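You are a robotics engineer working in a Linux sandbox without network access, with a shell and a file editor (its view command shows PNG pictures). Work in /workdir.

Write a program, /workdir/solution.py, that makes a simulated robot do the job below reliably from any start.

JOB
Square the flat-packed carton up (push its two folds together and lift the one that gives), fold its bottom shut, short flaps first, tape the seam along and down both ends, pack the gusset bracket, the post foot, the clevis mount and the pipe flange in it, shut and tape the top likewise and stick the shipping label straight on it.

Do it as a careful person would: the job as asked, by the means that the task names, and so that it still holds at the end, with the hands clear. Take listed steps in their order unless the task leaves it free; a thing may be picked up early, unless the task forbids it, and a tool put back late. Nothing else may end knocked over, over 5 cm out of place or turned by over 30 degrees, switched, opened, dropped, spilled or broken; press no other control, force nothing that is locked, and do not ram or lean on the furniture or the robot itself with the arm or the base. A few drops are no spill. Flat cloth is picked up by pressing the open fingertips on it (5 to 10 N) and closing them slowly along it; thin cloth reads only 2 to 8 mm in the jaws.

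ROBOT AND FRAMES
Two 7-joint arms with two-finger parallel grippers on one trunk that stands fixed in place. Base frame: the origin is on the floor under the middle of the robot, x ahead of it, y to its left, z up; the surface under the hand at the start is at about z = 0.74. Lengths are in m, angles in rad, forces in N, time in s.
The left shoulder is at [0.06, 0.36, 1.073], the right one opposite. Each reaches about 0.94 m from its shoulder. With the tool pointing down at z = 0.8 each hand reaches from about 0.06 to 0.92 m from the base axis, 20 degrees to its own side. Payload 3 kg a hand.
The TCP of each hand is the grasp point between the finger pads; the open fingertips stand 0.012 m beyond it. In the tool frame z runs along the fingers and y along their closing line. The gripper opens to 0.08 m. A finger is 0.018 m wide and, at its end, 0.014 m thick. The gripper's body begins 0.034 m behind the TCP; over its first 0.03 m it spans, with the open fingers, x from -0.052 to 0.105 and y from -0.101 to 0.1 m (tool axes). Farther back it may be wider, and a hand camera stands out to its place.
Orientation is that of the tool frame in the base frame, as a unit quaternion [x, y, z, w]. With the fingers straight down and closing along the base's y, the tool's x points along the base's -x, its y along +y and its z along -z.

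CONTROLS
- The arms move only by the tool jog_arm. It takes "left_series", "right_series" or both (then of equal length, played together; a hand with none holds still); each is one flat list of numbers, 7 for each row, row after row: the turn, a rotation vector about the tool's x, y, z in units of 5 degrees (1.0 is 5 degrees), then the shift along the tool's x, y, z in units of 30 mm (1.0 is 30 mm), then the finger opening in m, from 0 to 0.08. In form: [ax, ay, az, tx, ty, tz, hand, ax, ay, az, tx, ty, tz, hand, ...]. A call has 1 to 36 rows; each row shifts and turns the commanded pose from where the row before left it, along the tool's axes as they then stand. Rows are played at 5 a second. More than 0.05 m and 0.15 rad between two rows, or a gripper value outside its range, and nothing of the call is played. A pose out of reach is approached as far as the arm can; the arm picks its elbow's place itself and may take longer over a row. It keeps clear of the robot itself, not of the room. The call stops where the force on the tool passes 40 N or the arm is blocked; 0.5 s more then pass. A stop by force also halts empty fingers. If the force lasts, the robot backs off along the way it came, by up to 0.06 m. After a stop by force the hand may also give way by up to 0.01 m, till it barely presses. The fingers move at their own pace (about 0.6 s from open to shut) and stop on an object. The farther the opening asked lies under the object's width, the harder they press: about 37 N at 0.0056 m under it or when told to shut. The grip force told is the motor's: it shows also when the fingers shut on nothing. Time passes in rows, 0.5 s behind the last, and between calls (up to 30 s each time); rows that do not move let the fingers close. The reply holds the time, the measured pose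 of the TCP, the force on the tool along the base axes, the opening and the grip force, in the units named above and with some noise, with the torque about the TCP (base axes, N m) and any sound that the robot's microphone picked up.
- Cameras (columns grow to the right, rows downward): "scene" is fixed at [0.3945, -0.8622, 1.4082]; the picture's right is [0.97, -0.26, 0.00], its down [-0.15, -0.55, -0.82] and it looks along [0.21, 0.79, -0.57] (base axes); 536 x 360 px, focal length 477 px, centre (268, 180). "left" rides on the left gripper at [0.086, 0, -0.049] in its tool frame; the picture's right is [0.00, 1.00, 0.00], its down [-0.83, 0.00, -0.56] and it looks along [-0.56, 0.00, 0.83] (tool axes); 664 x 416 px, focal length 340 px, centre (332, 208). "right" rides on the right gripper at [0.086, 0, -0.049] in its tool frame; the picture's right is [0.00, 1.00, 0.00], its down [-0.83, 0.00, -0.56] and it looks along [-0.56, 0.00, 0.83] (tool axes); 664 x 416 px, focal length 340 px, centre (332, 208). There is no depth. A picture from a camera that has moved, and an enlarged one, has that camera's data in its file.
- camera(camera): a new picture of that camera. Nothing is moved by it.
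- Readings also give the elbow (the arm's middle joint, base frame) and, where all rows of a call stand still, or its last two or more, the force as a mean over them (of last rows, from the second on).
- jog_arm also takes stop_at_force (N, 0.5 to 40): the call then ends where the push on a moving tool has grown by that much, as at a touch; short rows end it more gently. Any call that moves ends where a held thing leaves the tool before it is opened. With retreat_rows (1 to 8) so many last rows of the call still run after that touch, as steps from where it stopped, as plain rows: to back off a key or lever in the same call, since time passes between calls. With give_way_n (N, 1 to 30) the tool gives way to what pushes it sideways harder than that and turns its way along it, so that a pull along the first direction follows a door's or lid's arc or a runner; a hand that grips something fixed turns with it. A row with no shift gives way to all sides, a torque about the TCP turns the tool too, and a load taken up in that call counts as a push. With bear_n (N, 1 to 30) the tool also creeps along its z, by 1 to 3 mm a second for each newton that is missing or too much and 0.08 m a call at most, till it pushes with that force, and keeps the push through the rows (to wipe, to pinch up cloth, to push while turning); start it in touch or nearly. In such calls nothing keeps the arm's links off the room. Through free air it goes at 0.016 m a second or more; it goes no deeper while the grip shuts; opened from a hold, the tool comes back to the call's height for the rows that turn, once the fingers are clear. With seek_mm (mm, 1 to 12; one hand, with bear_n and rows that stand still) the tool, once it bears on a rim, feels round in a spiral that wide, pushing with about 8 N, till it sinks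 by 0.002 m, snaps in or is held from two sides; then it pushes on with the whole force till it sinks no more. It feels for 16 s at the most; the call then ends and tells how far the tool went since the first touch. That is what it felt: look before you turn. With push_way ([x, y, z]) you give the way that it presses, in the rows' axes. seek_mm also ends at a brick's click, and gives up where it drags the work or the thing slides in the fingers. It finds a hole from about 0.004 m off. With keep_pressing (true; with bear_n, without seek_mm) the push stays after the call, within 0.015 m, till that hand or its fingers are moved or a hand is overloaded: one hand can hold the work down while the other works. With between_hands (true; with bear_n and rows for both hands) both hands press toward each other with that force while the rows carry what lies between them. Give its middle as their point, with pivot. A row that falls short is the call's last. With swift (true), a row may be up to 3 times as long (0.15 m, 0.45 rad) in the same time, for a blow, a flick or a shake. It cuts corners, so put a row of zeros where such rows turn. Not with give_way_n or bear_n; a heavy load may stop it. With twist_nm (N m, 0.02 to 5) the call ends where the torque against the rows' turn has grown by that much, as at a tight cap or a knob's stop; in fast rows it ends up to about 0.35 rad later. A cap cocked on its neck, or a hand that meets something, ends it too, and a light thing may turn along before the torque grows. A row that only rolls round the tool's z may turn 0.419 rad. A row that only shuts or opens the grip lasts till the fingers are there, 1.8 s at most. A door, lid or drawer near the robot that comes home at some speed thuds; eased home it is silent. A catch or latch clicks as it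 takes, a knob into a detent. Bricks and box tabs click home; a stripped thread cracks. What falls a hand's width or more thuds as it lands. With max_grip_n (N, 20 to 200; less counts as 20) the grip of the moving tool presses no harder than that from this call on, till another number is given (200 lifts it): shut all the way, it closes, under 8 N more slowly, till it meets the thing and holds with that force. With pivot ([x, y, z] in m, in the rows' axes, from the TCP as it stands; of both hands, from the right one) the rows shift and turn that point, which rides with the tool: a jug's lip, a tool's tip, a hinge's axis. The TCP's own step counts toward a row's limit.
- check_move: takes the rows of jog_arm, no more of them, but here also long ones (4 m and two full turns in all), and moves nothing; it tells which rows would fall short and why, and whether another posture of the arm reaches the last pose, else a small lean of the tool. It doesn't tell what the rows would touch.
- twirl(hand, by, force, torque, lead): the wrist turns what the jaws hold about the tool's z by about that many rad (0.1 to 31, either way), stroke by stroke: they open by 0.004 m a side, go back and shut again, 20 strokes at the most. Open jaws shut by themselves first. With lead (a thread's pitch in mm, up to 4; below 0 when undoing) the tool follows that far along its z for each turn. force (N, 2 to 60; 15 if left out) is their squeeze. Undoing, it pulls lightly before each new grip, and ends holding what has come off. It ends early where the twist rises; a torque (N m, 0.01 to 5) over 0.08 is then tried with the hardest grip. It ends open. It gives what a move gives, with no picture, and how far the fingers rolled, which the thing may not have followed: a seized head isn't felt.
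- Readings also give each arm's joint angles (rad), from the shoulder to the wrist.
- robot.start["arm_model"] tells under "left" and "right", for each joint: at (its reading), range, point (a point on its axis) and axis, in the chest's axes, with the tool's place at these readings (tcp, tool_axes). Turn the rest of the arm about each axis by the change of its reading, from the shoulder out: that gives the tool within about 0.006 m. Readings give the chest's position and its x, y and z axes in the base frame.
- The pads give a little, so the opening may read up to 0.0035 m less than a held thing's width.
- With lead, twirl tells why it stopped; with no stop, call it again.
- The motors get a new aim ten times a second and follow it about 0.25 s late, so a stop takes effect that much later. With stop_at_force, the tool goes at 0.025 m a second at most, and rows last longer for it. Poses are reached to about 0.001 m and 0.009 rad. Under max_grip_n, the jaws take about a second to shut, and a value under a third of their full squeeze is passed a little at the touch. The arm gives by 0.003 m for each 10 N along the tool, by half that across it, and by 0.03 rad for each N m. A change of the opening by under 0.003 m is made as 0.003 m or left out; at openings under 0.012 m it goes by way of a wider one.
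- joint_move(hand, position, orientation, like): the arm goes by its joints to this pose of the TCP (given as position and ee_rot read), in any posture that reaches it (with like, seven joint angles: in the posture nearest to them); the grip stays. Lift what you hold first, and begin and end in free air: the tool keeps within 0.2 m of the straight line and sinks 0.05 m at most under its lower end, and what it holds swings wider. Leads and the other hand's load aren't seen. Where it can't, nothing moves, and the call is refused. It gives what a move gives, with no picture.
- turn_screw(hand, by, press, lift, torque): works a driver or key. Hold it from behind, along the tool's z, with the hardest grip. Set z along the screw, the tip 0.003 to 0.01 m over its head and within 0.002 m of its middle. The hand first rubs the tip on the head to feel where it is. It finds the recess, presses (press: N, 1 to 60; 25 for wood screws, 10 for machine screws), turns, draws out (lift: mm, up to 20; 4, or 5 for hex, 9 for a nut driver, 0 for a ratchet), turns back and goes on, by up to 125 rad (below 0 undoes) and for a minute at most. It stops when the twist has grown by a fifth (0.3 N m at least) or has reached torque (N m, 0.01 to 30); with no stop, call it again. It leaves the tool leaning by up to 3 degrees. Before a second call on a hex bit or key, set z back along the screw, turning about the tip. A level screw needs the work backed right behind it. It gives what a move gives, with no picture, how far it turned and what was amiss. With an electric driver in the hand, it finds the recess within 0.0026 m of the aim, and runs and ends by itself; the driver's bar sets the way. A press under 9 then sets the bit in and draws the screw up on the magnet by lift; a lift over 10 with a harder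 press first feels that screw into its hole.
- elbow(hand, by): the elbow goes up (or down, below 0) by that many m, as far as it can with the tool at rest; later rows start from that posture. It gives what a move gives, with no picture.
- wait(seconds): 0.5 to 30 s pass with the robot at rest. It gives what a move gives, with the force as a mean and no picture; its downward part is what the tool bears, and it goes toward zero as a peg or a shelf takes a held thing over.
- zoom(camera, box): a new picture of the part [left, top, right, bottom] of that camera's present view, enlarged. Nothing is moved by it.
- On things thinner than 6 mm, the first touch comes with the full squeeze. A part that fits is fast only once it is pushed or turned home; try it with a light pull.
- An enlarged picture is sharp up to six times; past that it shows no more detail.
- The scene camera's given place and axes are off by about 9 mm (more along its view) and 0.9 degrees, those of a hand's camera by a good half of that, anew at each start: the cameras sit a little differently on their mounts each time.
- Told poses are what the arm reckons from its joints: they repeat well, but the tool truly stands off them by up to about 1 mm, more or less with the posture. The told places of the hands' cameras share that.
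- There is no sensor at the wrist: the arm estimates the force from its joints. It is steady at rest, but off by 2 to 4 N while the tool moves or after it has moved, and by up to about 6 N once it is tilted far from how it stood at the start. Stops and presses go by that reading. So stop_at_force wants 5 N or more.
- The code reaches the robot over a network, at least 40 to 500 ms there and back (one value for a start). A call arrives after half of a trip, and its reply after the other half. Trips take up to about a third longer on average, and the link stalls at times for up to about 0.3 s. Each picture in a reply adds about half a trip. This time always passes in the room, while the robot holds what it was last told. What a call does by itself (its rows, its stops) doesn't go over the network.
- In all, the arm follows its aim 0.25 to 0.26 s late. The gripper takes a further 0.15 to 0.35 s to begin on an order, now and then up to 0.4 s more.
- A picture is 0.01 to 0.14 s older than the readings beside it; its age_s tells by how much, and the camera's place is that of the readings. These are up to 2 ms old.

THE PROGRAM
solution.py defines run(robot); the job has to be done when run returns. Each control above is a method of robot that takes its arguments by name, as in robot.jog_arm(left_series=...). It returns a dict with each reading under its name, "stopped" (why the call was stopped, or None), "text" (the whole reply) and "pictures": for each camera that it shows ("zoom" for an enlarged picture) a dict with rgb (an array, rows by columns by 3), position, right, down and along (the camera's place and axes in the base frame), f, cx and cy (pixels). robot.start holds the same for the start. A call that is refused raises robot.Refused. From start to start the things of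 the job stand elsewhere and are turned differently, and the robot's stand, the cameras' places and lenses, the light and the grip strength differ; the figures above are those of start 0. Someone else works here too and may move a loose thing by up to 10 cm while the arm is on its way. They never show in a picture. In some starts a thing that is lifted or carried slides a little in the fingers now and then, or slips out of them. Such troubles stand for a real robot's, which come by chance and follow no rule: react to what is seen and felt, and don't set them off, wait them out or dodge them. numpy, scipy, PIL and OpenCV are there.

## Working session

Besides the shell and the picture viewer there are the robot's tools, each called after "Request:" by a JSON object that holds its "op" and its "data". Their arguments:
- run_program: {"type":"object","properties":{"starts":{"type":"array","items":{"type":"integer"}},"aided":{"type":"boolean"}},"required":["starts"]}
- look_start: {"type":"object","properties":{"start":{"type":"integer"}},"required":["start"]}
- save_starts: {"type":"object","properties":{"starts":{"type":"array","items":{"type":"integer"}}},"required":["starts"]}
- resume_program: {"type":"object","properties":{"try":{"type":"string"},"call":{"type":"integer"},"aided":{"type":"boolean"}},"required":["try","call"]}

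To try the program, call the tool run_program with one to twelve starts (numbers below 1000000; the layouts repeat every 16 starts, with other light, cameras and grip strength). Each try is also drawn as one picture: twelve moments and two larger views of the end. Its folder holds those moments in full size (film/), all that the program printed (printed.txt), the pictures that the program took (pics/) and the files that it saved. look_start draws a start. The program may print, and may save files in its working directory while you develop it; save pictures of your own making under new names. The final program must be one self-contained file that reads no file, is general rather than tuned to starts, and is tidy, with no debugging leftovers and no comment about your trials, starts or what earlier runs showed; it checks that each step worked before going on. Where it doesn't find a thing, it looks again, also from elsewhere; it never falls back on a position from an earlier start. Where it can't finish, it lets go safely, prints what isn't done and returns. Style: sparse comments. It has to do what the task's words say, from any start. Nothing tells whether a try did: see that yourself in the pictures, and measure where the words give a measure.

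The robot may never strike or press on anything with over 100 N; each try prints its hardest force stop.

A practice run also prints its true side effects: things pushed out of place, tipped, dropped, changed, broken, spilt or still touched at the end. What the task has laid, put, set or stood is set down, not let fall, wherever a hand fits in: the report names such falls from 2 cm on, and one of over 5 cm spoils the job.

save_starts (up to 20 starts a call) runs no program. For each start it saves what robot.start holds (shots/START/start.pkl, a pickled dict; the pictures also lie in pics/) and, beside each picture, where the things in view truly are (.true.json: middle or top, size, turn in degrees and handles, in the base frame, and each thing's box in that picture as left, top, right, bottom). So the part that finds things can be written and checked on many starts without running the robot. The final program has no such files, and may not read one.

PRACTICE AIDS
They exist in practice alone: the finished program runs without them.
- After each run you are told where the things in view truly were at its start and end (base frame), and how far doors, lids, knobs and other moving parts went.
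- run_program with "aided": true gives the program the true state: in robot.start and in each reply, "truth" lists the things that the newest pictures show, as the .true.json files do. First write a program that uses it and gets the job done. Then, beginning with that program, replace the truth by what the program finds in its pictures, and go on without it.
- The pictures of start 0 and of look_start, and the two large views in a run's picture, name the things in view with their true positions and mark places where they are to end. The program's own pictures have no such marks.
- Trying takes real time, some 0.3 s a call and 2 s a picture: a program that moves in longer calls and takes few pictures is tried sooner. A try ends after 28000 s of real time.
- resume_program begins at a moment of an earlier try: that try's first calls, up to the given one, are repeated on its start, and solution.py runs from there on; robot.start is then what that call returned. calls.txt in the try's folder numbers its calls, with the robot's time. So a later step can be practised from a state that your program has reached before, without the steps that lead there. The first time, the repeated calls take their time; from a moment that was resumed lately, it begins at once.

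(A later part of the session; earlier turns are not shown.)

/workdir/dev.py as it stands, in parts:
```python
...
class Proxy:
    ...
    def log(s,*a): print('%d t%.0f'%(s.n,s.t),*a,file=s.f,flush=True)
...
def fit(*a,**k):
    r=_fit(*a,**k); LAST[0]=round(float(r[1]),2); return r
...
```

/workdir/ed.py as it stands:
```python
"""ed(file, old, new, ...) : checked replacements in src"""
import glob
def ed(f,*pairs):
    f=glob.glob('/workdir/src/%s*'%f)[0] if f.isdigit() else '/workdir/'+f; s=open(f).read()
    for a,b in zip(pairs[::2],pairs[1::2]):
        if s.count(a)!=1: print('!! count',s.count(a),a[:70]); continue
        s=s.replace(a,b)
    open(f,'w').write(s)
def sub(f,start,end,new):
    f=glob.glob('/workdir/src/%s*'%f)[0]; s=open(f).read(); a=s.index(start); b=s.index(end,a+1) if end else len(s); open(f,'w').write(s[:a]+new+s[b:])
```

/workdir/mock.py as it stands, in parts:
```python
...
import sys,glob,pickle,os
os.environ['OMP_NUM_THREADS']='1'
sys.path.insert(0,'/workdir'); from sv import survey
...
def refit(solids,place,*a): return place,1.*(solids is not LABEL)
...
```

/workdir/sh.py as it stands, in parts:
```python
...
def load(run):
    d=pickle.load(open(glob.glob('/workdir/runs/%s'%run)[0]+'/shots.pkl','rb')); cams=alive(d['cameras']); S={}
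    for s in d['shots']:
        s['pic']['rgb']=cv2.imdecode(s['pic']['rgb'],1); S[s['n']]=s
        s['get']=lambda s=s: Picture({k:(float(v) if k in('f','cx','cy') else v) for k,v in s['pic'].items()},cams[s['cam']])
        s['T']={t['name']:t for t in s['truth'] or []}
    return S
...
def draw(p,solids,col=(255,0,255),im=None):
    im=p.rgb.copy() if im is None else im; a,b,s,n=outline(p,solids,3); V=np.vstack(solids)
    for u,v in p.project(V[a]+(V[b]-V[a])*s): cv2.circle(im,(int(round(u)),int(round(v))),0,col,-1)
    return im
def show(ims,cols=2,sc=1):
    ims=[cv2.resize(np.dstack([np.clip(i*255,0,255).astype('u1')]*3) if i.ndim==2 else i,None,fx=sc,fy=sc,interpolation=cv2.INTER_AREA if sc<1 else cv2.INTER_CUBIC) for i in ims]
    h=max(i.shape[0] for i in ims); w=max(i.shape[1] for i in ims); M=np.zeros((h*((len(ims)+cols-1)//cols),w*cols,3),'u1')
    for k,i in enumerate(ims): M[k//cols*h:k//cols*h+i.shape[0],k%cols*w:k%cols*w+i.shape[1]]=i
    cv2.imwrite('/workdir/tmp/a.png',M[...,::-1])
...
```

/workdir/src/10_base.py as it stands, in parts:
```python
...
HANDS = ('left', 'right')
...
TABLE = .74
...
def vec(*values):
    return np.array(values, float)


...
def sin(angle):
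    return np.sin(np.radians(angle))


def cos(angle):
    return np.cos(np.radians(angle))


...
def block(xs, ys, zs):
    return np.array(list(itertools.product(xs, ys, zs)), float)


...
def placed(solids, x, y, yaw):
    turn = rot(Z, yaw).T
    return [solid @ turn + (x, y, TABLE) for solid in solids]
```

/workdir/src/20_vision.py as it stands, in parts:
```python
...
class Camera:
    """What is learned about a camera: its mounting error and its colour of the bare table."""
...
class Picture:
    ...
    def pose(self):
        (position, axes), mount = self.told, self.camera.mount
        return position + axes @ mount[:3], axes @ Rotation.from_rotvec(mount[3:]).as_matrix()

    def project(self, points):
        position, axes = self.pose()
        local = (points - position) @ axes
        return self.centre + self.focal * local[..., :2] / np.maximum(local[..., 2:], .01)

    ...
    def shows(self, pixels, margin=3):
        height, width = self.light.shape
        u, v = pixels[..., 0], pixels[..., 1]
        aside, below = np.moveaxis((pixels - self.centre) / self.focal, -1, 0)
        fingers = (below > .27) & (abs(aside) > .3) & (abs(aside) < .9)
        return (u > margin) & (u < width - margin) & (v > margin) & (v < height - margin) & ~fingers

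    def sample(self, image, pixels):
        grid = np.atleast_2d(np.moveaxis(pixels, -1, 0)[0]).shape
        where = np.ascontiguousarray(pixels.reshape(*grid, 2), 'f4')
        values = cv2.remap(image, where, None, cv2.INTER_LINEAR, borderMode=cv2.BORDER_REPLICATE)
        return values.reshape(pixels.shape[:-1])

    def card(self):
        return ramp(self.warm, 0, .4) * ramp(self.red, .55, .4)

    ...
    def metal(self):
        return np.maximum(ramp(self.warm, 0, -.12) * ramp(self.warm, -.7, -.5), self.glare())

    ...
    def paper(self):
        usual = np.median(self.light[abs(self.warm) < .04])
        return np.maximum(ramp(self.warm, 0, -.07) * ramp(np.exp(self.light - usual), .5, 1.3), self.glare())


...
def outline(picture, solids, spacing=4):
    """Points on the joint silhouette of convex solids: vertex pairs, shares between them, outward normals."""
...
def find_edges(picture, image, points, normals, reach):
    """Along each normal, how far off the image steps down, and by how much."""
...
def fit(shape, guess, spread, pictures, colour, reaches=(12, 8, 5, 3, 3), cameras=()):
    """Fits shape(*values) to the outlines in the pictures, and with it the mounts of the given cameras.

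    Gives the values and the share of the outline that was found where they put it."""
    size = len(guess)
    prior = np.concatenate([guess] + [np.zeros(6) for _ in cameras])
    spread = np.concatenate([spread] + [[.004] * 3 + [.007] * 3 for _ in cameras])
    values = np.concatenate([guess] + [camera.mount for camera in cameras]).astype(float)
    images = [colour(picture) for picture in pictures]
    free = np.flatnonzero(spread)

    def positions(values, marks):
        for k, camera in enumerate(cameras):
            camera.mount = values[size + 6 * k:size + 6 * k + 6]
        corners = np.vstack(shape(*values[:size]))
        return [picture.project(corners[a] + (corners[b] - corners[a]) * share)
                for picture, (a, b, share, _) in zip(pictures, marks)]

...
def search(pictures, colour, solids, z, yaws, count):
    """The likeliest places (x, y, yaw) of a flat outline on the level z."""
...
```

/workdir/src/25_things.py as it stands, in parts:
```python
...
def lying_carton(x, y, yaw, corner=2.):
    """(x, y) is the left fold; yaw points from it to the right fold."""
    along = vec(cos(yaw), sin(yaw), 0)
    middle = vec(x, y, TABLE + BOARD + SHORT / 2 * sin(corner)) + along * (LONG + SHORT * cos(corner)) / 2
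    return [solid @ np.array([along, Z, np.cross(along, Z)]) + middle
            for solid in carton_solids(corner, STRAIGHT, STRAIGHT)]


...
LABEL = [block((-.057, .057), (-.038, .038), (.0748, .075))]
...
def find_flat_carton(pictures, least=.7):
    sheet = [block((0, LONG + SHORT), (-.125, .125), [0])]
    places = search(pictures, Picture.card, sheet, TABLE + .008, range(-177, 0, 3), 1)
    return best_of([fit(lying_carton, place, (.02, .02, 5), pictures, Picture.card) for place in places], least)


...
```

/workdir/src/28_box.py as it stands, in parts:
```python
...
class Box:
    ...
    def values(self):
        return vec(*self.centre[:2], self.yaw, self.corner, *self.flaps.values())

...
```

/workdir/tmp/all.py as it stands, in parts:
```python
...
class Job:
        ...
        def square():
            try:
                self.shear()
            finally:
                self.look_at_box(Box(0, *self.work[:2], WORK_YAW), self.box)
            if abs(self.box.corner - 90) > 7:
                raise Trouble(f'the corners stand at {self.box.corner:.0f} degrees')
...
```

View /workdir/tmp/a.png

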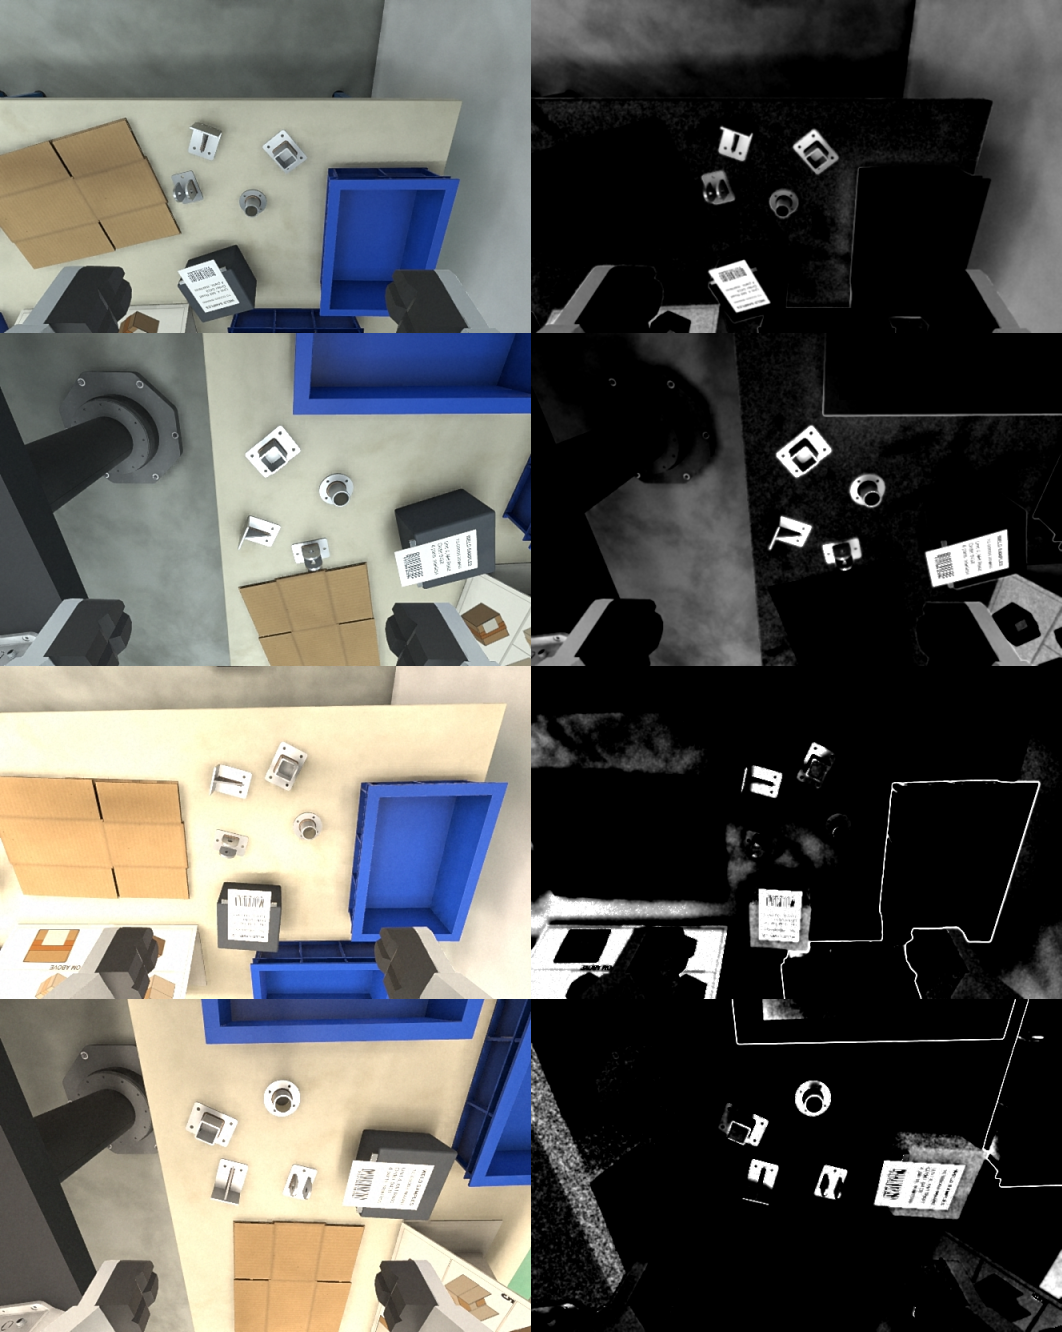

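Request:
{"op": "save_starts", "data": {"starts": [1000,1001,1002,1003,1004,1005,1006,1007,1008,1009,1010,1011,1012,1013,1014,1015,1016,1017,1018,1019]}}

```text
shots/1000: start.pkl, pics/000_scene.true.json, pics/000_right.true.json, pics/000_left.true.json
shots/1001: start.pkl, pics/000_scene.true.json, pics/000_right.true.json, pics/000_left.true.json
shots/1002: start.pkl, pics/000_scene.true.json, pics/000_right.true.json, pics/000_left.true.json
shots/1003: start.pkl, pics/000_scene.true.json, pics/000_right.true.json, pics/000_left.true.json
shots/1004: start.pkl, pics/000_scene.true.json, pics/000_right.true.json, pics/000_left.true.json
shots/1005: start.pkl, pics/000_scene.true.json, pics/000_right.true.json, pics/000_left.true.json
shots/1006: start.pkl, pics/000_scene.true.json, pics/000_right.true.json, pics/000_left.true.json
shots/1007: start.pkl, pics/000_scene.true.json, pics/000_right.true.json, pics/000_left.true.json
shots/1008: start.pkl, pics/000_scene.true.json, pics/000_right.true.json, pics/000_left.true.json
shots/1009: start.pkl, pics/000_scene.true.json, pics/000_right.true.json, pics/000_left.true.json
shots/1010: start.pkl, pics/000_scene.true.json, pics/000_right.true.json, pics/000_left.true.json
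shots/1011: start.pkl, pics/000_scene.true.json, pics/000_right.true.json, pics/000_left.true.json
shots/1012: start.pkl, pics/000_scene.true.json, pics/000_right.true.json, pics/000_left.true.json
shots/1013: start.pkl, pics/000_scene.true.json, pics/000_right.true.json, pics/000_left.true.json
shots/1014: start.pkl, pics/000_scene.true.json, pics/000_right.true.json, pics/000_left.true.json
shots/1015: start.pkl, pics/000_scene.true.json, pics/000_right.true.json, pics/000_left.true.json
shots/1016: start.pkl, pics/000_scene.true.json, pics/000_right.true.json, pics/000_left.true.json
shots/1017: start.pkl, pics/000_scene.true.json, pics/000_right.true.json, pics/000_left.true.json
shots/1018: start.pkl, pics/000_scene.true.json, pics/000_right.true.json, pics/000_left.true.json
shots/1019: start.pkl, pics/000_scene.true.json, pics/000_right.true.json, pics/000_left.true.json
```

```bash
cd /workdir && cat > tmp/c1.py <<'E'
exec(open('/workdir/sh.py').read())
S=load('068_start24'); P=[S[n]['get']() for n in (4,16,25,29)]
for k in (2,3,4):
    pl=search(P[:k],Picture.paper,LABEL,TABLE+.075,range(-90,90,5),8)
    print(k,[(p.round(2).tolist(),round(refit(LABEL,p,P[:k],Picture.paper)[1],2)) for p in pl])
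S=load('068_start29')
for n in (4,16,10):
    p=S[n]['get'](); px=p.project(block(np.arange(.42,.7,.004),np.arange(.0,.3,.004),[.74])); v=p.sample(p.rgb,px[None][0][:,None])if 0 else p.rgb[np.clip(px[:,1].astype(int),0,415),np.clip(px[:,0].astype(int),0,663)].astype(float)
    v=v[(v[:,0]-v[:,2]>12)&(v[:,0]-v[:,2]<75)]
    print(n,[(v[(v[:,2]>a)&(v[:,2]<=a+15)].mean(0).round().tolist(),int(((v[:,2]>a)&(v[:,2]<=a+15)).sum())) for a in range(135,250,15) if ((v[:,2]>a)&(v[:,2]<=a+15)).any()])
E
python3 tmp/c1.py
```

```text
2 [([0.84, 0.02, 20.0], np.float64(0.53)), ([0.88, 0.03, 25.0], np.float64(0.34)), ([0.8, 0.0, 20.0], np.float64(0.2))]
3 [([0.84, 0.02, 20.0], np.float64(0.53)), ([0.88, 0.03, 25.0], np.float64(0.34)), ([0.8, 0.0, 20.0], np.float64(0.17))]
4 [([0.84, 0.02, 20.0], np.float64(0.53)), ([0.88, 0.03, 25.0], np.float64(0.32)), ([0.8, 0.0, 20.0], np.float64(0.15))]
4 [([179.0, 166.0, 144.0], 93), ([200.0, 185.0, 159.0], 123), ([224.0, 205.0, 174.0], 329), ([245.0, 225.0, 189.0], 840), ([253.0, 243.0, 203.0], 1637), ([254.0, 252.0, 218.0], 1123), ([254.0, 254.0, 231.0], 630), ([255.0, 255.0, 242.0], 5)]
16 [([181.0, 167.0, 145.0], 89), ([204.0, 188.0, 159.0], 232), ([227.0, 208.0, 174.0], 986), ([247.0, 227.0, 189.0], 1571), ([253.0, 241.0, 202.0], 1074), ([253.0, 251.0, 215.0], 251), ([254.0, 249.0, 233.0], 56), ([255.0, 254.0, 242.0], 10)]
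10 [([179.0, 165.0, 144.0], 66), ([201.0, 185.0, 159.0], 113), ([232.0, 212.0, 176.0], 694), ([248.0, 227.0, 188.0], 3658), ([253.0, 239.0, 199.0], 527), ([237.0, 228.0, 214.0], 2), ([255.0, 250.0, 233.0], 2), ([255.0, 255.0, 241.0], 1)]
```

Request:
{"op": "save_starts", "data": {"starts": [1020,1021,1022,1023,1024,1025,1026,1027,1028,1029,1030,1031,1032,1033,1034,1035,1036,1037,1038,1039]}}

```text
shots/1020: start.pkl, pics/000_scene.true.json, pics/000_right.true.json, pics/000_left.true.json
shots/1021: start.pkl, pics/000_scene.true.json, pics/000_right.true.json, pics/000_left.true.json
shots/1022: start.pkl, pics/000_scene.true.json, pics/000_right.true.json, pics/000_left.true.json
shots/1023: start.pkl, pics/000_scene.true.json, pics/000_right.true.json, pics/000_left.true.json
shots/1024: start.pkl, pics/000_scene.true.json, pics/000_right.true.json, pics/000_left.true.json
shots/1025: start.pkl, pics/000_scene.true.json, pics/000_right.true.json, pics/000_left.true.json
shots/1026: start.pkl, pics/000_scene.true.json, pics/000_right.true.json, pics/000_left.true.json
shots/1027: start.pkl, pics/000_scene.true.json, pics/000_right.true.json, pics/000_left.true.json
shots/1028: start.pkl, pics/000_scene.true.json, pics/000_right.true.json, pics/000_left.true.json
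shots/1029: start.pkl, pics/000_scene.true.json, pics/000_right.true.json, pics/000_left.true.json
shots/1030: start.pkl, pics/000_scene.true.json, pics/000_right.true.json, pics/000_left.true.json
shots/1031: start.pkl, pics/000_scene.true.json, pics/000_right.true.json, pics/000_left.true.json
shots/1032: start.pkl, pics/000_scene.true.json, pics/000_right.true.json, pics/000_left.true.json
shots/1033: start.pkl, pics/000_scene.true.json, pics/000_right.true.json, pics/000_left.true.json
shots/1034: start.pkl, pics/000_scene.true.json, pics/000_right.true.json, pics/000_left.true.json
shots/1035: start.pkl, pics/000_scene.true.json, pics/000_right.true.json, pics/000_left.true.json
shots/1036: start.pkl, pics/000_scene.true.json, pics/000_right.true.json, pics/000_left.true.json
shots/1037: start.pkl, pics/000_scene.true.json, pics/000_right.true.json, pics/000_left.true.json
shots/1038: start.pkl, pics/000_scene.true.json, pics/000_right.true.json, pics/000_left.true.json
shots/1039: start.pkl, pics/000_scene.true.json, pics/000_right.true.json, pics/000_left.true.json
```

Request:
{"op": "save_starts", "data": {"starts": [1040,1041,1042,1043,1044,1045,1046,1047,1048,1049,1050,1051,1052,1053,1054,1055,1056,1057,1058,1059]}}

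```text
shots/1040: start.pkl, pics/000_scene.true.json, pics/000_right.true.json, pics/000_left.true.json
shots/1041: start.pkl, pics/000_scene.true.json, pics/000_right.true.json, pics/000_left.true.json
shots/1042: start.pkl, pics/000_scene.true.json, pics/000_right.true.json, pics/000_left.true.json
shots/1043: start.pkl, pics/000_scene.true.json, pics/000_right.true.json, pics/000_left.true.json
shots/1044: start.pkl, pics/000_scene.true.json, pics/000_right.true.json, pics/000_left.true.json
shots/1045: start.pkl, pics/000_scene.true.json, pics/000_right.true.json, pics/000_left.true.json
shots/1046: start.pkl, pics/000_scene.true.json, pics/000_right.true.json, pics/000_left.true.json
shots/1047: start.pkl, pics/000_scene.true.json, pics/000_right.true.json, pics/000_left.true.json
shots/1048: start.pkl, pics/000_scene.true.json, pics/000_right.true.json, pics/000_left.true.json
shots/1049: start.pkl, pics/000_scene.true.json, pics/000_right.true.json, pics/000_left.true.json
shots/1050: start.pkl, pics/000_scene.true.json, pics/000_right.true.json, pics/000_left.true.json
shots/1051: start.pkl, pics/000_scene.true.json, pics/000_right.true.json, pics/000_left.true.json
shots/1052: start.pkl, pics/000_scene.true.json, pics/000_right.true.json, pics/000_left.true.json
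shots/1053: start.pkl, pics/000_scene.true.json, pics/000_right.true.json, pics/000_left.true.json
shots/1054: start.pkl, pics/000_scene.true.json, pics/000_right.true.json, pics/000_left.true.json
shots/1055: start.pkl, pics/000_scene.true.json, pics/000_right.true.json, pics/000_left.true.json
shots/1056: start.pkl, pics/000_scene.true.json, pics/000_right.true.json, pics/000_left.true.json
shots/1057: start.pkl, pics/000_scene.true.json, pics/000_right.true.json, pics/000_left.true.json
shots/1058: start.pkl, pics/000_scene.true.json, pics/000_right.true.json, pics/000_left.true.json
shots/1059: start.pkl, pics/000_scene.true.json, pics/000_right.true.json, pics/000_left.true.json
```

Request:
{"op": "save_starts", "data": {"starts": [1060,1061,1062,1063,1064,1065,1066,1067,1068,1069,1070,1071,1072,1073,1074,1075,1076,1077,1078,1079]}}

```text
shots/1060: start.pkl, pics/000_scene.true.json, pics/000_right.true.json, pics/000_left.true.json
shots/1061: start.pkl, pics/000_scene.true.json, pics/000_right.true.json, pics/000_left.true.json
shots/1062: start.pkl, pics/000_scene.true.json, pics/000_right.true.json, pics/000_left.true.json
shots/1063: start.pkl, pics/000_scene.true.json, pics/000_right.true.json, pics/000_left.true.json
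shots/1064: start.pkl, pics/000_scene.true.json, pics/000_right.true.json, pics/000_left.true.json
shots/1065: start.pkl, pics/000_scene.true.json, pics/000_right.true.json, pics/000_left.true.json
shots/1066: start.pkl, pics/000_scene.true.json, pics/000_right.true.json, pics/000_left.true.json
shots/1067: start.pkl, pics/000_scene.true.json, pics/000_right.true.json, pics/000_left.true.json
shots/1068: start.pkl, pics/000_scene.true.json, pics/000_right.true.json, pics/000_left.true.json
shots/1069: start.pkl, pics/000_scene.true.json, pics/000_right.true.json, pics/000_left.true.json
shots/1070: start.pkl, pics/000_scene.true.json, pics/000_right.true.json, pics/000_left.true.json
shots/1071: start.pkl, pics/000_scene.true.json, pics/000_right.true.json, pics/000_left.true.json
shots/1072: start.pkl, pics/000_scene.true.json, pics/000_right.true.json, pics/000_left.true.json
shots/1073: start.pkl, pics/000_scene.true.json, pics/000_right.true.json, pics/000_left.true.json
shots/1074: start.pkl, pics/000_scene.true.json, pics/000_right.true.json, pics/000_left.true.json
shots/1075: start.pkl, pics/000_scene.true.json, pics/000_right.true.json, pics/000_left.true.json
shots/1076: start.pkl, pics/000_scene.true.json, pics/000_right.true.json, pics/000_left.true.json
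shots/1077: start.pkl, pics/000_scene.true.json, pics/000_right.true.json, pics/000_left.true.json
shots/1078: start.pkl, pics/000_scene.true.json, pics/000_right.true.json, pics/000_left.true.json
shots/1079: start.pkl, pics/000_scene.true.json, pics/000_right.true.json, pics/000_left.true.json
```

```bash
cd /workdir && cat > tmp/c4.py <<'E'
exec(open('/workdir/sh.py').read())
R=[]
for d in sorted(glob.glob('/workdir/shots/*/start.pkl')):
    S=pickle.load(open(d,'rb')); n=int(d.split('/')[-2])
    for h in HANDS:
        p=Picture(S['pictures'][h],Camera()); px=p.project(block(np.arange(.56,.72,.004),np.arange(-.6,.3,.004),[.74])); px=px[p.shows(px)].astype(int)
        v=p.rgb[px[:,1],px[:,0]].astype(float); w=np.log((v[:,0]+6)/(v[:,2]+6)); 
        t=v[(w<np.percentile(w,85)-.22)&(w>-.2)] if np.ptp(np.percentile(w[w>-.2],(15,90)))>.3 else v[w>-.2]
        R.append((n,h,np.median(t,0),np.percentile(t,90,axis=0),p.camera.tint,p.rgb))
R.sort(key=lambda r:-r[3].max()-r[2][2]/10)
print(len(R),[int(np.percentile([r[2][1] for r in R],q)) for q in (0,5,25,50,75,95,100)])
for r in R[:14]+R[-4:]: print(r[0],r[1],r[2],r[3].round(),np.round(r[4],2))
print(np.percentile([r[4] for r in R[20:]],(0,5,50,95,100),axis=0).round(2).T)
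show([r[5] for r in R[:9]+R[-3:]],4,.5)
E
python3 tmp/c4.py
```

```text
206 [39, 107, 145, 163, 185, 212, 243]
1003 left [252. 243. 210.] [255. 255. 224.] [0.2  0.05]
1036 left [238. 234. 207.] [255. 255. 238.] [0.14 0.02]
1043 right [237. 226. 194.] [255. 252. 218.] [0.19 0.04]
1003 right [243. 223. 187.] [254. 240. 202.] [0.25 0.08]
1054 left [192. 193. 178.] [252. 254. 254.] [ 0.07 -0.01]
1077 left [224.5 210.  178. ] [254. 243. 206.] [0.24 0.06]
1031 left [237. 236. 223.] [247. 249. 237.] [0.07 0.  ]
1042 right [213.5 209.  184. ] [248. 243. 214.] [0.15 0.02]
106 left [114.5 107.  109. ] [255. 254. 247.] [0.29 0.12]
1032 left [220. 218. 201.] [241. 241. 221.] [0.1  0.01]
12 left [198. 200. 187.] [240. 242. 227.] [ 0.06 -0.01]
3 left [216.5 216.  195.5] [239. 238. 218.] [0.11 0.01]
1056 left [203. 185. 156.] [241. 222. 190.] [0.26 0.09]
1043 left [214. 203. 180.] [238. 228. 203.] [0.17 0.05]
15 right [86. 83. 73.] [101.  98.  85.] [0.16 0.03]
1020 left [80. 82. 84.] [87. 92. 93.] [0.17 0.04]
1022 left [55. 60. 65.] [71. 76. 83.] [0.08 0.  ]
1070 left [36. 42. 45.] [41. 47. 51.] [ 0.   -0.05]
[[-0.06  0.04  0.16  0.26  0.32]
 [-0.09 -0.02  0.03  0.08  0.13]]
```

View /workdir/tmp/a.png

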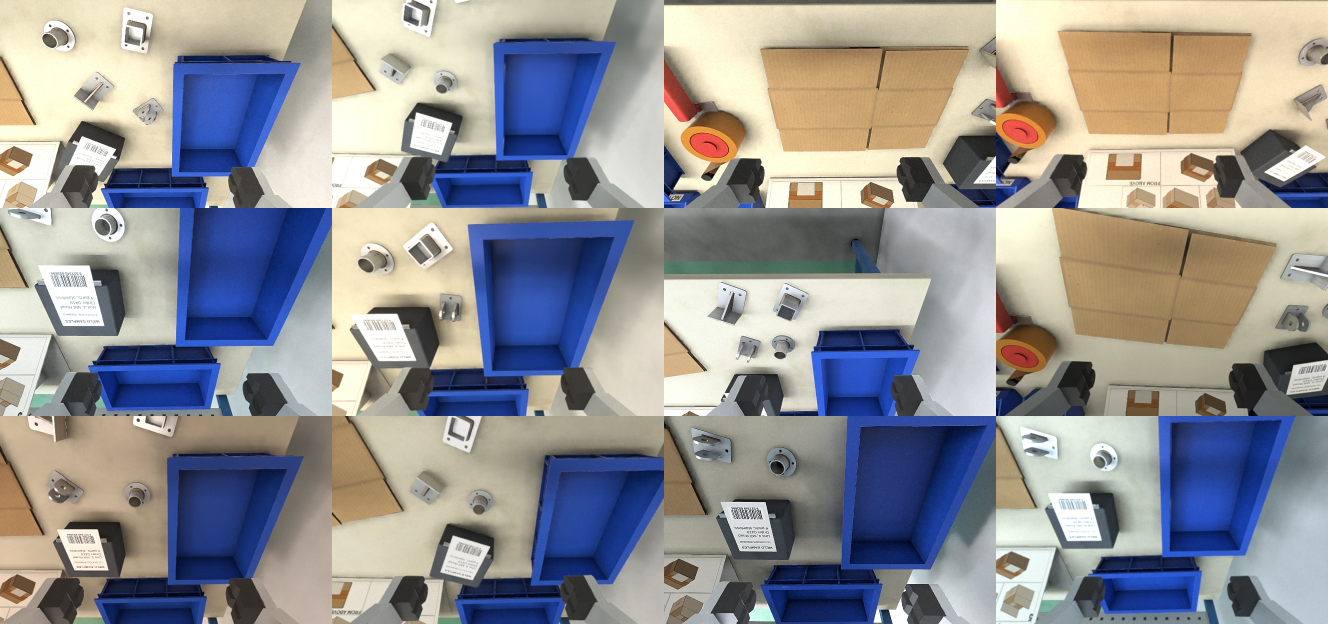

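```bash
cd /workdir && sed -i "s/e=lambda p,n,o=0,per=360:(apart/e=lambda p,n,o=0,per=360:(0,0) if n not in T else (apart/" tmp/sur.py && time python3 tmp/sur.py 1,120,255 2>&1 | tail -40
```

```text
053_start12 1: views 7 err [[0, 0], [0, 0], [1, 0], [6, 0], [1, 0], [0, 0]] edge 0.350
054_start12 1: views 7 err [[0, 0], [0, 0], [1, 0], [6, 0], [1, 0], [0, 0]] edge 0.350
068_start24 1: the label is not to be seen
068_start25 1: more views whole set of parts
068_start27 1: views 8 err [[3, 1], [4, 3], [4, 0], [2, 2], [5, 0], [3, 0]] edge 0.449
068_start28 1: views 7 err [[1, 0], [1, 1], [2, 0], [6, 0], [1, 1], [1, 0]] edge 0.350
053_start0 120: the carton is not to be seen
053_start12 120: views 7 err [[0, 0], [0, 0], [1, 0], [6, 0], [1, 0], [1, 0]] edge 0.350
053_start9 120: more views label
054_start12 120: views 7 err [[0, 0], [0, 1], [1, 0], [6, 0], [1, 0], [1, 0]] edge 0.350
054_start3 120: the carton is not to be seen
054_start4 120: more views whole set of parts
054_start9 120: more views label
068_start24 120: the label is not to be seen
068_start25 120: more views label
068_start27 120: views 8 err [[3, 1], [4, 3], [4, 0], [1, 2], [5, 0], [2, 0]] edge 0.449
068_start28 120: views 7 err [[1, 0], [1, 1], [2, 0], [6, 0], [1, 1], [2, 0]] edge 0.350
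068_start29 120: the flat carton is not clearly seen
053_start0 255: the carton is not to be seen
053_start12 255: views 7 err [[0, 0], [0, 0], [1, 0], [6, 0], [1, 0], [1, 0]] edge 0.353
053_start2 255: the flat carton is not clearly seen
053_start8 255: more views whole set of parts
053_start9 255: more views whole set of parts
054_start12 255: views 7 err [[0, 0], [0, 0], [1, 0], [6, 0], [1, 0], [1, 0]] edge 0.350
054_start2 255: the flat carton is not clearly seen
054_start3 255: the carton is not to be seen
054_start4 255: more views whole set of parts
054_start7 255: the flat carton is not clearly seen
054_start8 255: more views whole set of parts
054_start9 255: more views whole set of parts
058_start7 255: the flat carton is not clearly seen
068_start18 255: more views whole set of parts
068_start20 255: more views whole set of parts
068_start22 255: more views whole set of parts
068_start24 255: the label is not to be seen
068_start25 255: more views whole set of parts
068_start27 255: more views label
068_start28 255: views 7 err [[1, 0], [1, 0], [2, 1], [6, 0], [1, 1], [2, 0]] edge 0.350
068_start29 255: views 7 err [[1, 0], [2, 0], [100, 79], [84, 172], [1, 2], [0, 0]] edge 0.398
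93 done
real	5m32.200s
user	8m17.744s
sys	0m6.685s
```

```bash
cd /workdir && python3 - <<'E'
from ed import *
ed('20','''        """The commonest colour among the light, slightly warm pixels where the table must be."""''','''        """The palest of the common colours where the table must be; the other one is the card's."""''',
"""        pale = (light > np.percentile(light, 90) - .45) & (warm > -.15) & (warm < .42) & (clipped < .5)
        count, bins = np.histogram(warm[pale], np.arange(-.15, .43, .01))
        table = pale & (abs(warm - bins[np.convolve(count, [1, 2, 3, 2, 1], 'same').argmax()] - .005) < .03)
""","""        pale = (light > np.percentile(light, 90) - .5) & (warm > -.2) & (clipped < .5)
        pale &= warm < np.percentile(warm[pale], 15) + .2
        count, bins = np.histogram(warm[pale], np.arange(-.2, .5, .01))
        table = pale & (abs(warm - bins[np.convolve(count, [1, 2, 3, 2, 1], 'same').argmax()] - .005) < .03)
""")
E
cat > tmp/c1.py <<'E'
exec(open('/workdir/sh.py').read())
ims=[]
S=load('068_start24'); P=[S[n]['get']() for n in (4,16)]
pl=search(P,Picture.paper,LABEL,TABLE+.075,range(-90,90,5),1)[0]; q,f=refit(LABEL,pl,P,Picture.paper); print(q,f,S[16]['T'].get('shipping label'))
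def crop(p,im,c,r=70):
    u,v=p.project(vec(*c)).astype(int); im=im if im.ndim==3 else np.dstack([(im*255).astype('u1')]*3)
    return cv2.resize(cv2.getRectSubPix(im,(2*r,2*r),(float(u),float(v))),(330,330),interpolation=cv2.INTER_CUBIC)
for p in P: ims+=[crop(p,draw(p,placed(LABEL,*q)),(*q[:2],.815)),crop(p,p.paper(),(*q[:2],.815))]
for r in ('068_start25','068_start27'):
    S=load(r); c=Camera()
    for n in (4,16):
        p=Picture({k:(float(v) if k in('f','cx','cy') else v) for k,v in S[n]['pic'].items()},c); print(c.tint,S[n]['get']().camera.tint,S[n]['get']().camera.mount.round(4)); ims+=[crop(p,p.rgb,(.6,.09,.75),130),crop(p,p.metal(),(.6,.09,.75),130)]
show(ims,4,1)
E
python3 tmp/c1.py
```

```text
[ 0.84022972  0.01944146 22.21731203] 0.5272277227722773 {'name': 'shipping label', 'centre': [0.843, 0.016, 0.815], 'size': [0.076, 0.114, 0.0], 'yaw': -68.0, 'tilt': 0, 'foot_top_z': [0.814, 0.816]}
(0.2443704456090927, 0.05797388404607773) (0.23963522911071777, 0.05555582046508789) [-0.0013  0.0002 -0.0027  0.0047  0.001  -0.0158]
(0.2443704456090927, 0.05797388404607773) (0.23963522911071777, 0.05555582046508789) [-0.0013  0.0002 -0.0027  0.0047  0.001  -0.0158]
(0.082501620054245, -0.010727227665483952) (0.07719826698303223, -0.012856006622314453) [-0.0006 -0.0083 -0.0023 -0.0012 -0.0073  0.0097]
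(0.082501620054245, -0.010727227665483952) (0.07719826698303223, -0.012856006622314453) [-0.0006 -0.0083 -0.0023 -0.0012 -0.0073  0.0097]
```

View /workdir/tmp/a.png

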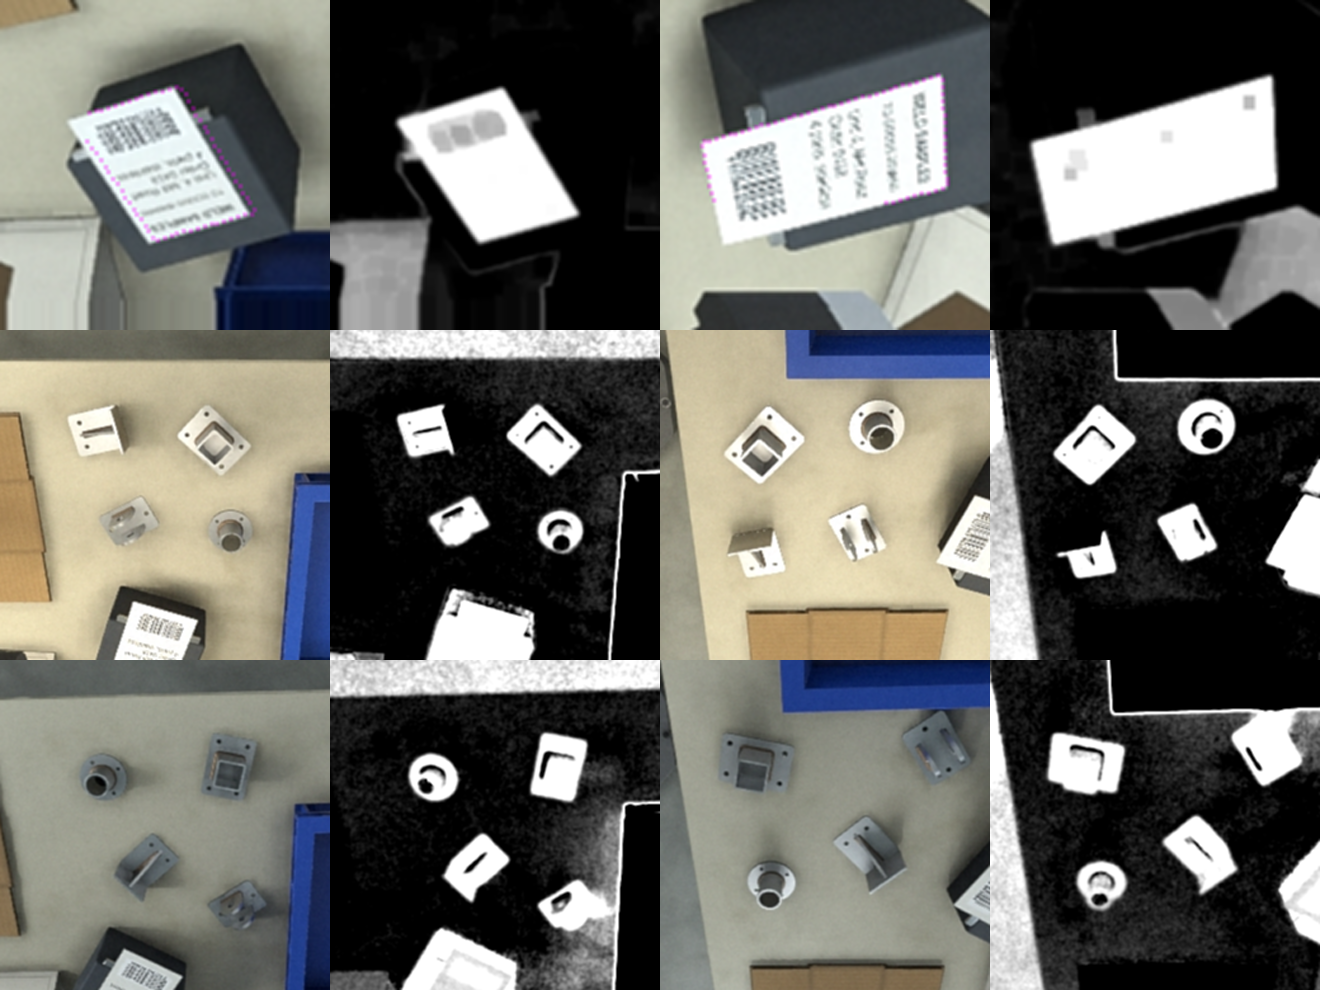

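```bash
cd /workdir && cat > tmp/c5.py <<'E'
exec(open('/workdir/sh.py').read())
def pics(S,cams,ns): return [Picture({k:(float(v) if k in('f','cx','cy') else v) for k,v in S[n]['pic'].items()},cams[S[n]['cam']]) for n in ns]
for r in ('068_start24','068_start27','068_start17'):
    S=load(r); ns=[n for n in S if 'survey' in S[n]['where']][:7]; cams={h:Camera() for h in HANDS}; P=pics(S,cams,ns); T={}
    for n in ns: T.update(S[n]['T'])
    A=[p for p,n in zip(P,ns) if n!=16]
    l0=find_flat_carton(P[:2],0); c=T['flat-packed carton']; print(r,l0.round(4),'true',(vec(*c['centre'][:2])-.105*vec(cos(c['yaw']),sin(c['yaw']))).round(4),c['yaw'],[round(p.focal) for p in P[:2]])
    for reaches in ((14,10,6,4,3,3),(20,14,14,10,10,6,6,4,4,3,3,3)):
        for k in cams.values(): k.mount=np.zeros(6)
        l,f=fit(lying_carton,l0,(.02,.02,5),A,Picture.card,reaches,list(cams.values()))
        print(' ',l.round(4),round(f,2),(cams['left'].mount*1000).round(1),(cams['right'].mount*1000).round(1),[round(fit(lying_carton,l,(1e-6,1e-6,1e-6),[p],Picture.card,(3,))[1],2) for p in P])
    if r=='068_start24': show([draw(p,lying_carton(*l)) for p,n in zip(P,ns) if S[n]['cam']=='left'],2,1)
E
python3 tmp/c5.py
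```

```text
068_start24 [  0.6489  -0.0913 -74.445 ] true [ 0.6501 -0.0851] -74.0 [340, 340]
  [  0.65    -0.086  -74.2717] 0.91 [  0.5   0.9  16.5   0.5   1.8 -14.1] [-1.1  2.9 -4.1  1.9  3.3  4.4] [np.float64(0.75), np.float64(0.92), np.float64(0.99), np.float64(0.54), np.float64(0.3), np.float64(1.0), np.float64(1.0)]
  [  0.65    -0.086  -74.2715] 0.91 [  0.5   0.9  16.5   0.5   1.8 -14.1] [-1.1  2.9 -4.1  1.9  3.3  4.4] [np.float64(0.75), np.float64(0.92), np.float64(0.99), np.float64(0.54), np.float64(0.3), np.float64(1.0), np.float64(1.0)]
068_start27 [  0.6394  -0.1025 -93.8995] true [ 0.6298 -0.113 ] -91.0 [340, 340]
  [  0.6268  -0.115  -90.7539] 0.92 [-0.6 -8.3 -2.3 -1.3 -7.4  9.7] [-12.6  -1.5   9.3  -7.9  -0.1   6.6] [np.float64(0.75), np.float64(0.99), np.float64(1.0), np.float64(0.54), np.float64(0.37), np.float64(1.0), np.float64(1.0)]
  [  0.6268  -0.115  -90.7528] 0.92 [-0.6 -8.3 -2.3 -1.3 -7.4  9.7] [-12.6  -1.5   9.3  -7.9  -0.1   6.6] [np.float64(0.75), np.float64(0.99), np.float64(1.0), np.float64(0.54), np.float64(0.37), np.float64(1.0), np.float64(1.0)]
068_start17 [   0.7057    0.0645 -107.6671] true [0.7027 0.0664] -107.0 [340, 340]
  [   0.7022    0.0662 -106.903 ] 1.0 [ 0.9  0.8  3.2  6.5  3.1 -4.8] [ 0.3 -0.9  0.5 -3.6 -3.4  0.4] [np.float64(0.98), np.float64(0.91), np.float64(1.0), np.float64(1.0), np.float64(0.92), np.float64(1.0), np.float64(1.0)]
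  [   0.7022    0.0662 -106.9026] 0.99 [ 0.9  0.8  3.2  6.5  3.1 -4.8] [ 0.3 -0.9  0.5 -3.7 -3.4  0.4] [np.float64(0.98), np.float64(0.91), np.float64(1.0), np.float64(1.0), np.float64(0.92), np.float64(1.0), np.float64(1.0)]
```

View /workdir/tmp/a.png

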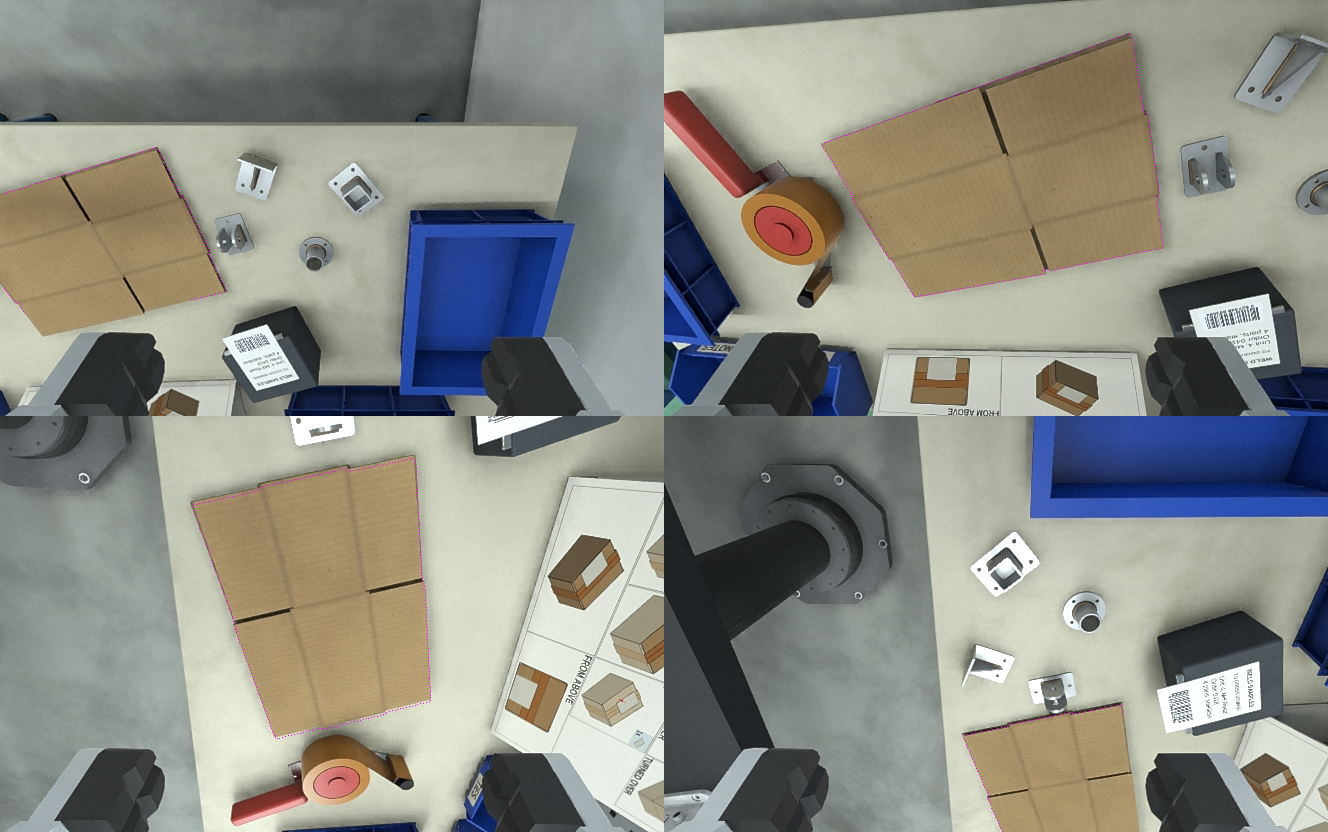

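```bash
cd /workdir && cat > tmp/c6.py <<'E'
import os; os.environ['OMP_NUM_THREADS']='1'
exec(open('/workdir/sh.py').read()); cv2.setNumThreads(1)
src=open('/workdir/src/20_vision.py').read()
src=src.replace('np.zeros(6)','np.zeros(8)').replace('mount[3:]','mount[3:6]').replace('[[.004] * 3 + [.007] * 3 for','[SPREAD for').replace('size + 6 * k:size + 6 * k + 6','size + 8 * k:size + 8 * k + 8')
src=src.replace("return self.centre + self.focal * local[..., :2] / np.maximum(local[..., 2:], .01)","""flat = local[..., :2] / np.maximum(local[..., 2:], .01)
        return self.centre + self.focal * flat * (1 + self.camera.mount[6] + self.camera.mount[7] * np.minimum(np.sum(flat ** 2, -1, keepdims=True), 2))""")
exec(src)
def pics(S,cams,ns): return [Picture({k:(float(v) if k in('f','cx','cy') else v) for k,v in S[n]['pic'].items()},cams[S[n]['cam']]) for n in ns]
def one(r):
    global SPREAD
    S=load(r); ns=[n for n in S if 'survey' in S[n]['where']][:7]; cams={h:Camera() for h in HANDS}; P=pics(S,cams,ns); SPREAD=[.004]*3+[.007]*3+[0,0]
    l0=find_flat_carton(P[:2],0); o=r[4:]+' f%d '%P[0].focal
    for ex in ([0,0],[.03,0],[0,.03],[.03,.03]):
        SPREAD=[.004]*3+[.007]*3+ex
        for k in cams.values(): k.mount=np.zeros(8)
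        sp=np.array(SPREAD); SPREAD=list(np.maximum(sp,1e-7))
        l,f=fit(lying_carton,l0,(.02,.02,5),P,Picture.card,(14,10,6,4,3,3),list(cams.values()))
        e=[]
        for p in P:
            a,b,s,n=outline(p,lying_carton(*l)); V=np.vstack(lying_carton(*l))
            if len(a): m,st=find_edges(p,p.card(),p.project(V[a]+(V[b]-V[a])*s),n,4); e+=list(m[st>.3])
        o+='| %.2f '%np.sqrt(np.mean(np.square(e)))+' '.join('%d'%round(v*1000) for h in HANDS for v,x in zip(cams[h].mount[6:],ex) if x)
    return o+' mounts %s %s'%((cams['left'].mount[:6]*1000).round().astype(int),(cams['right'].mount[:6]*1000).round().astype(int))
from multiprocessing import Pool
for x in Pool(2).imap(one,[d.split('/')[-1] for d in sorted(glob.glob('/workdir/runs/068*')+glob.glob('/workdir/runs/054*'))]): print(x)
E
python3 tmp/c6.py
```

```text
start1 f339 | 0.51 | 0.51 -5 -5| 0.48 -7 -5| 0.48 -1 -7 -2 -4 mounts [  5  -2   1  -4   8 -13] [0 0 6 3 4 1]
start12 f339 | 0.28 | 0.30 -4 7| 0.28 -1 1| 0.30 -3 -1 7 0 mounts [ 3  0  2  1 -5  5] [-1 -4  2  4 -1 -7]
start14 f339 | 0.39 | 0.40 -6 -4| 0.39 -4 1| 0.40 -5 -2 -6 3 mounts [-4  3 -4 -5 -7  2] [-3  0 -1  3  1 11]
start15 f339 | 0.76 | 0.75 1 -4| 0.76 -4 -5| 0.75 2 -6 -3 -4 mounts [-3 -2  2  4 -7  6] [-2  2  2  0  1  4]
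start2 f339 | 0.56 | 0.54 -11 -3| 0.54 -5 -9| 0.53 -9 -3 0 -9 mounts [ 1  5  0 -4 -4  0] [ 5 -2 -3  0  8 -1]
start3 f339 | 0.41 | 0.40 11 -8| 0.42 -1 -11| 0.40 13 -4 -7 -6 mounts [ 0  4  0  1 -1 -6] [ 1  3 -2  0 15  4]
start4 f339 | 0.46 | 0.45 0 -3| 0.45 -1 -4| 0.44 1 -2 -2 -2 mounts [-1 -4  0  4 -6 -6] [-1  1 -4 -4  0  7]
start7 f339 | 0.44 | 0.43 -7 6| 0.44 -4 -8| 0.42 -5 -3 11 -16 mounts [-1  4  6 -7 -7  5] [ 2 -3  2  1  5 -3]
start8 f339 | 0.35 | 0.34 -6 -1| 0.34 -3 -5| 0.33 -5 -2 0 -4 mounts [ 0 -8 -3  4 -4 -7] [  0  -5   3   3   5 -16]
start9 f339 | 0.40 | 0.40 7 5| 0.40 -1 -5| 0.39 8 -3 7 -8 mounts [-2 -1  4  5 -3  3] [-4 -6 11  1  4  2]
start17 f339 | 0.43 | 0.41 -3 -2| 0.40 -7 1| 0.40 4 -10 -2 2 mounts [-1 -1  2  3  6 -4] [ 0 -1  1 -4 -3  1]
start18 f339 | 0.37 | 0.37 -3 -5| 0.37 -2 -4| 0.37 -3 -2 -5 -1 mounts [ 0  4  1  4 -4 -9] [-1  0 -3 -5  0 -3]
start19 f339 | 0.47 | 0.46 -14 6| 0.47 3 -1| 0.44 -16 5 8 -6 mounts [ 6  4 -3  7 14  4] [ -2  -6   5 -10  -2   9]
start20 f339 | 0.68 | 0.64 7 3| 0.67 -1 -4| 0.63 7 -4 5 -6 mounts [  0  -2   1 -13  -1   0] [0 0 6 9 4 5]
start22 f339 | 0.73 | 0.76 10 -3| 0.72 4 -9| 0.75 10 1 -2 -8 mounts [ 1 -1  1  0  4 -1] [ 3 -1  0 -2  1 -4]
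start24 f339 | 0.83 | 0.70 14 -7| 0.81 2 -10| 0.70 16 -4 -3 -9 mounts [  0  -2  10  -7   4 -11] [ 0  3 -2  1  1  5]
start25 f339 | 0.42 | 0.41 -5 -1| 0.42 0 -5| 0.41 -7 2 1 -6 mounts [ -1   1   0   6   1 -16] [ 3 -5 -5 -5  2 -9]
start27 f339 | 1.33 | 1.36 -4 14| 1.33 -3 -7| 1.35 -3 -2 16 -13 mounts [ 2 -5  1 -1 -7  9] [ -9   0   5 -12   0   4]
start28 f339 | 0.34 | 0.33 -8 7| 0.34 -1 4| 0.33 -9 1 5 3 mounts [ -6  -3   1 -11  -4  -2] [ 3  2  3  7 -3  1]
start29 f339 | 0.35 | 0.35 2 6| 0.36 4 3| 0.36 0 4 6 0 mounts [ 1  0  1  6 -3  3] [ 2  1  2 -7  2 -1]
```

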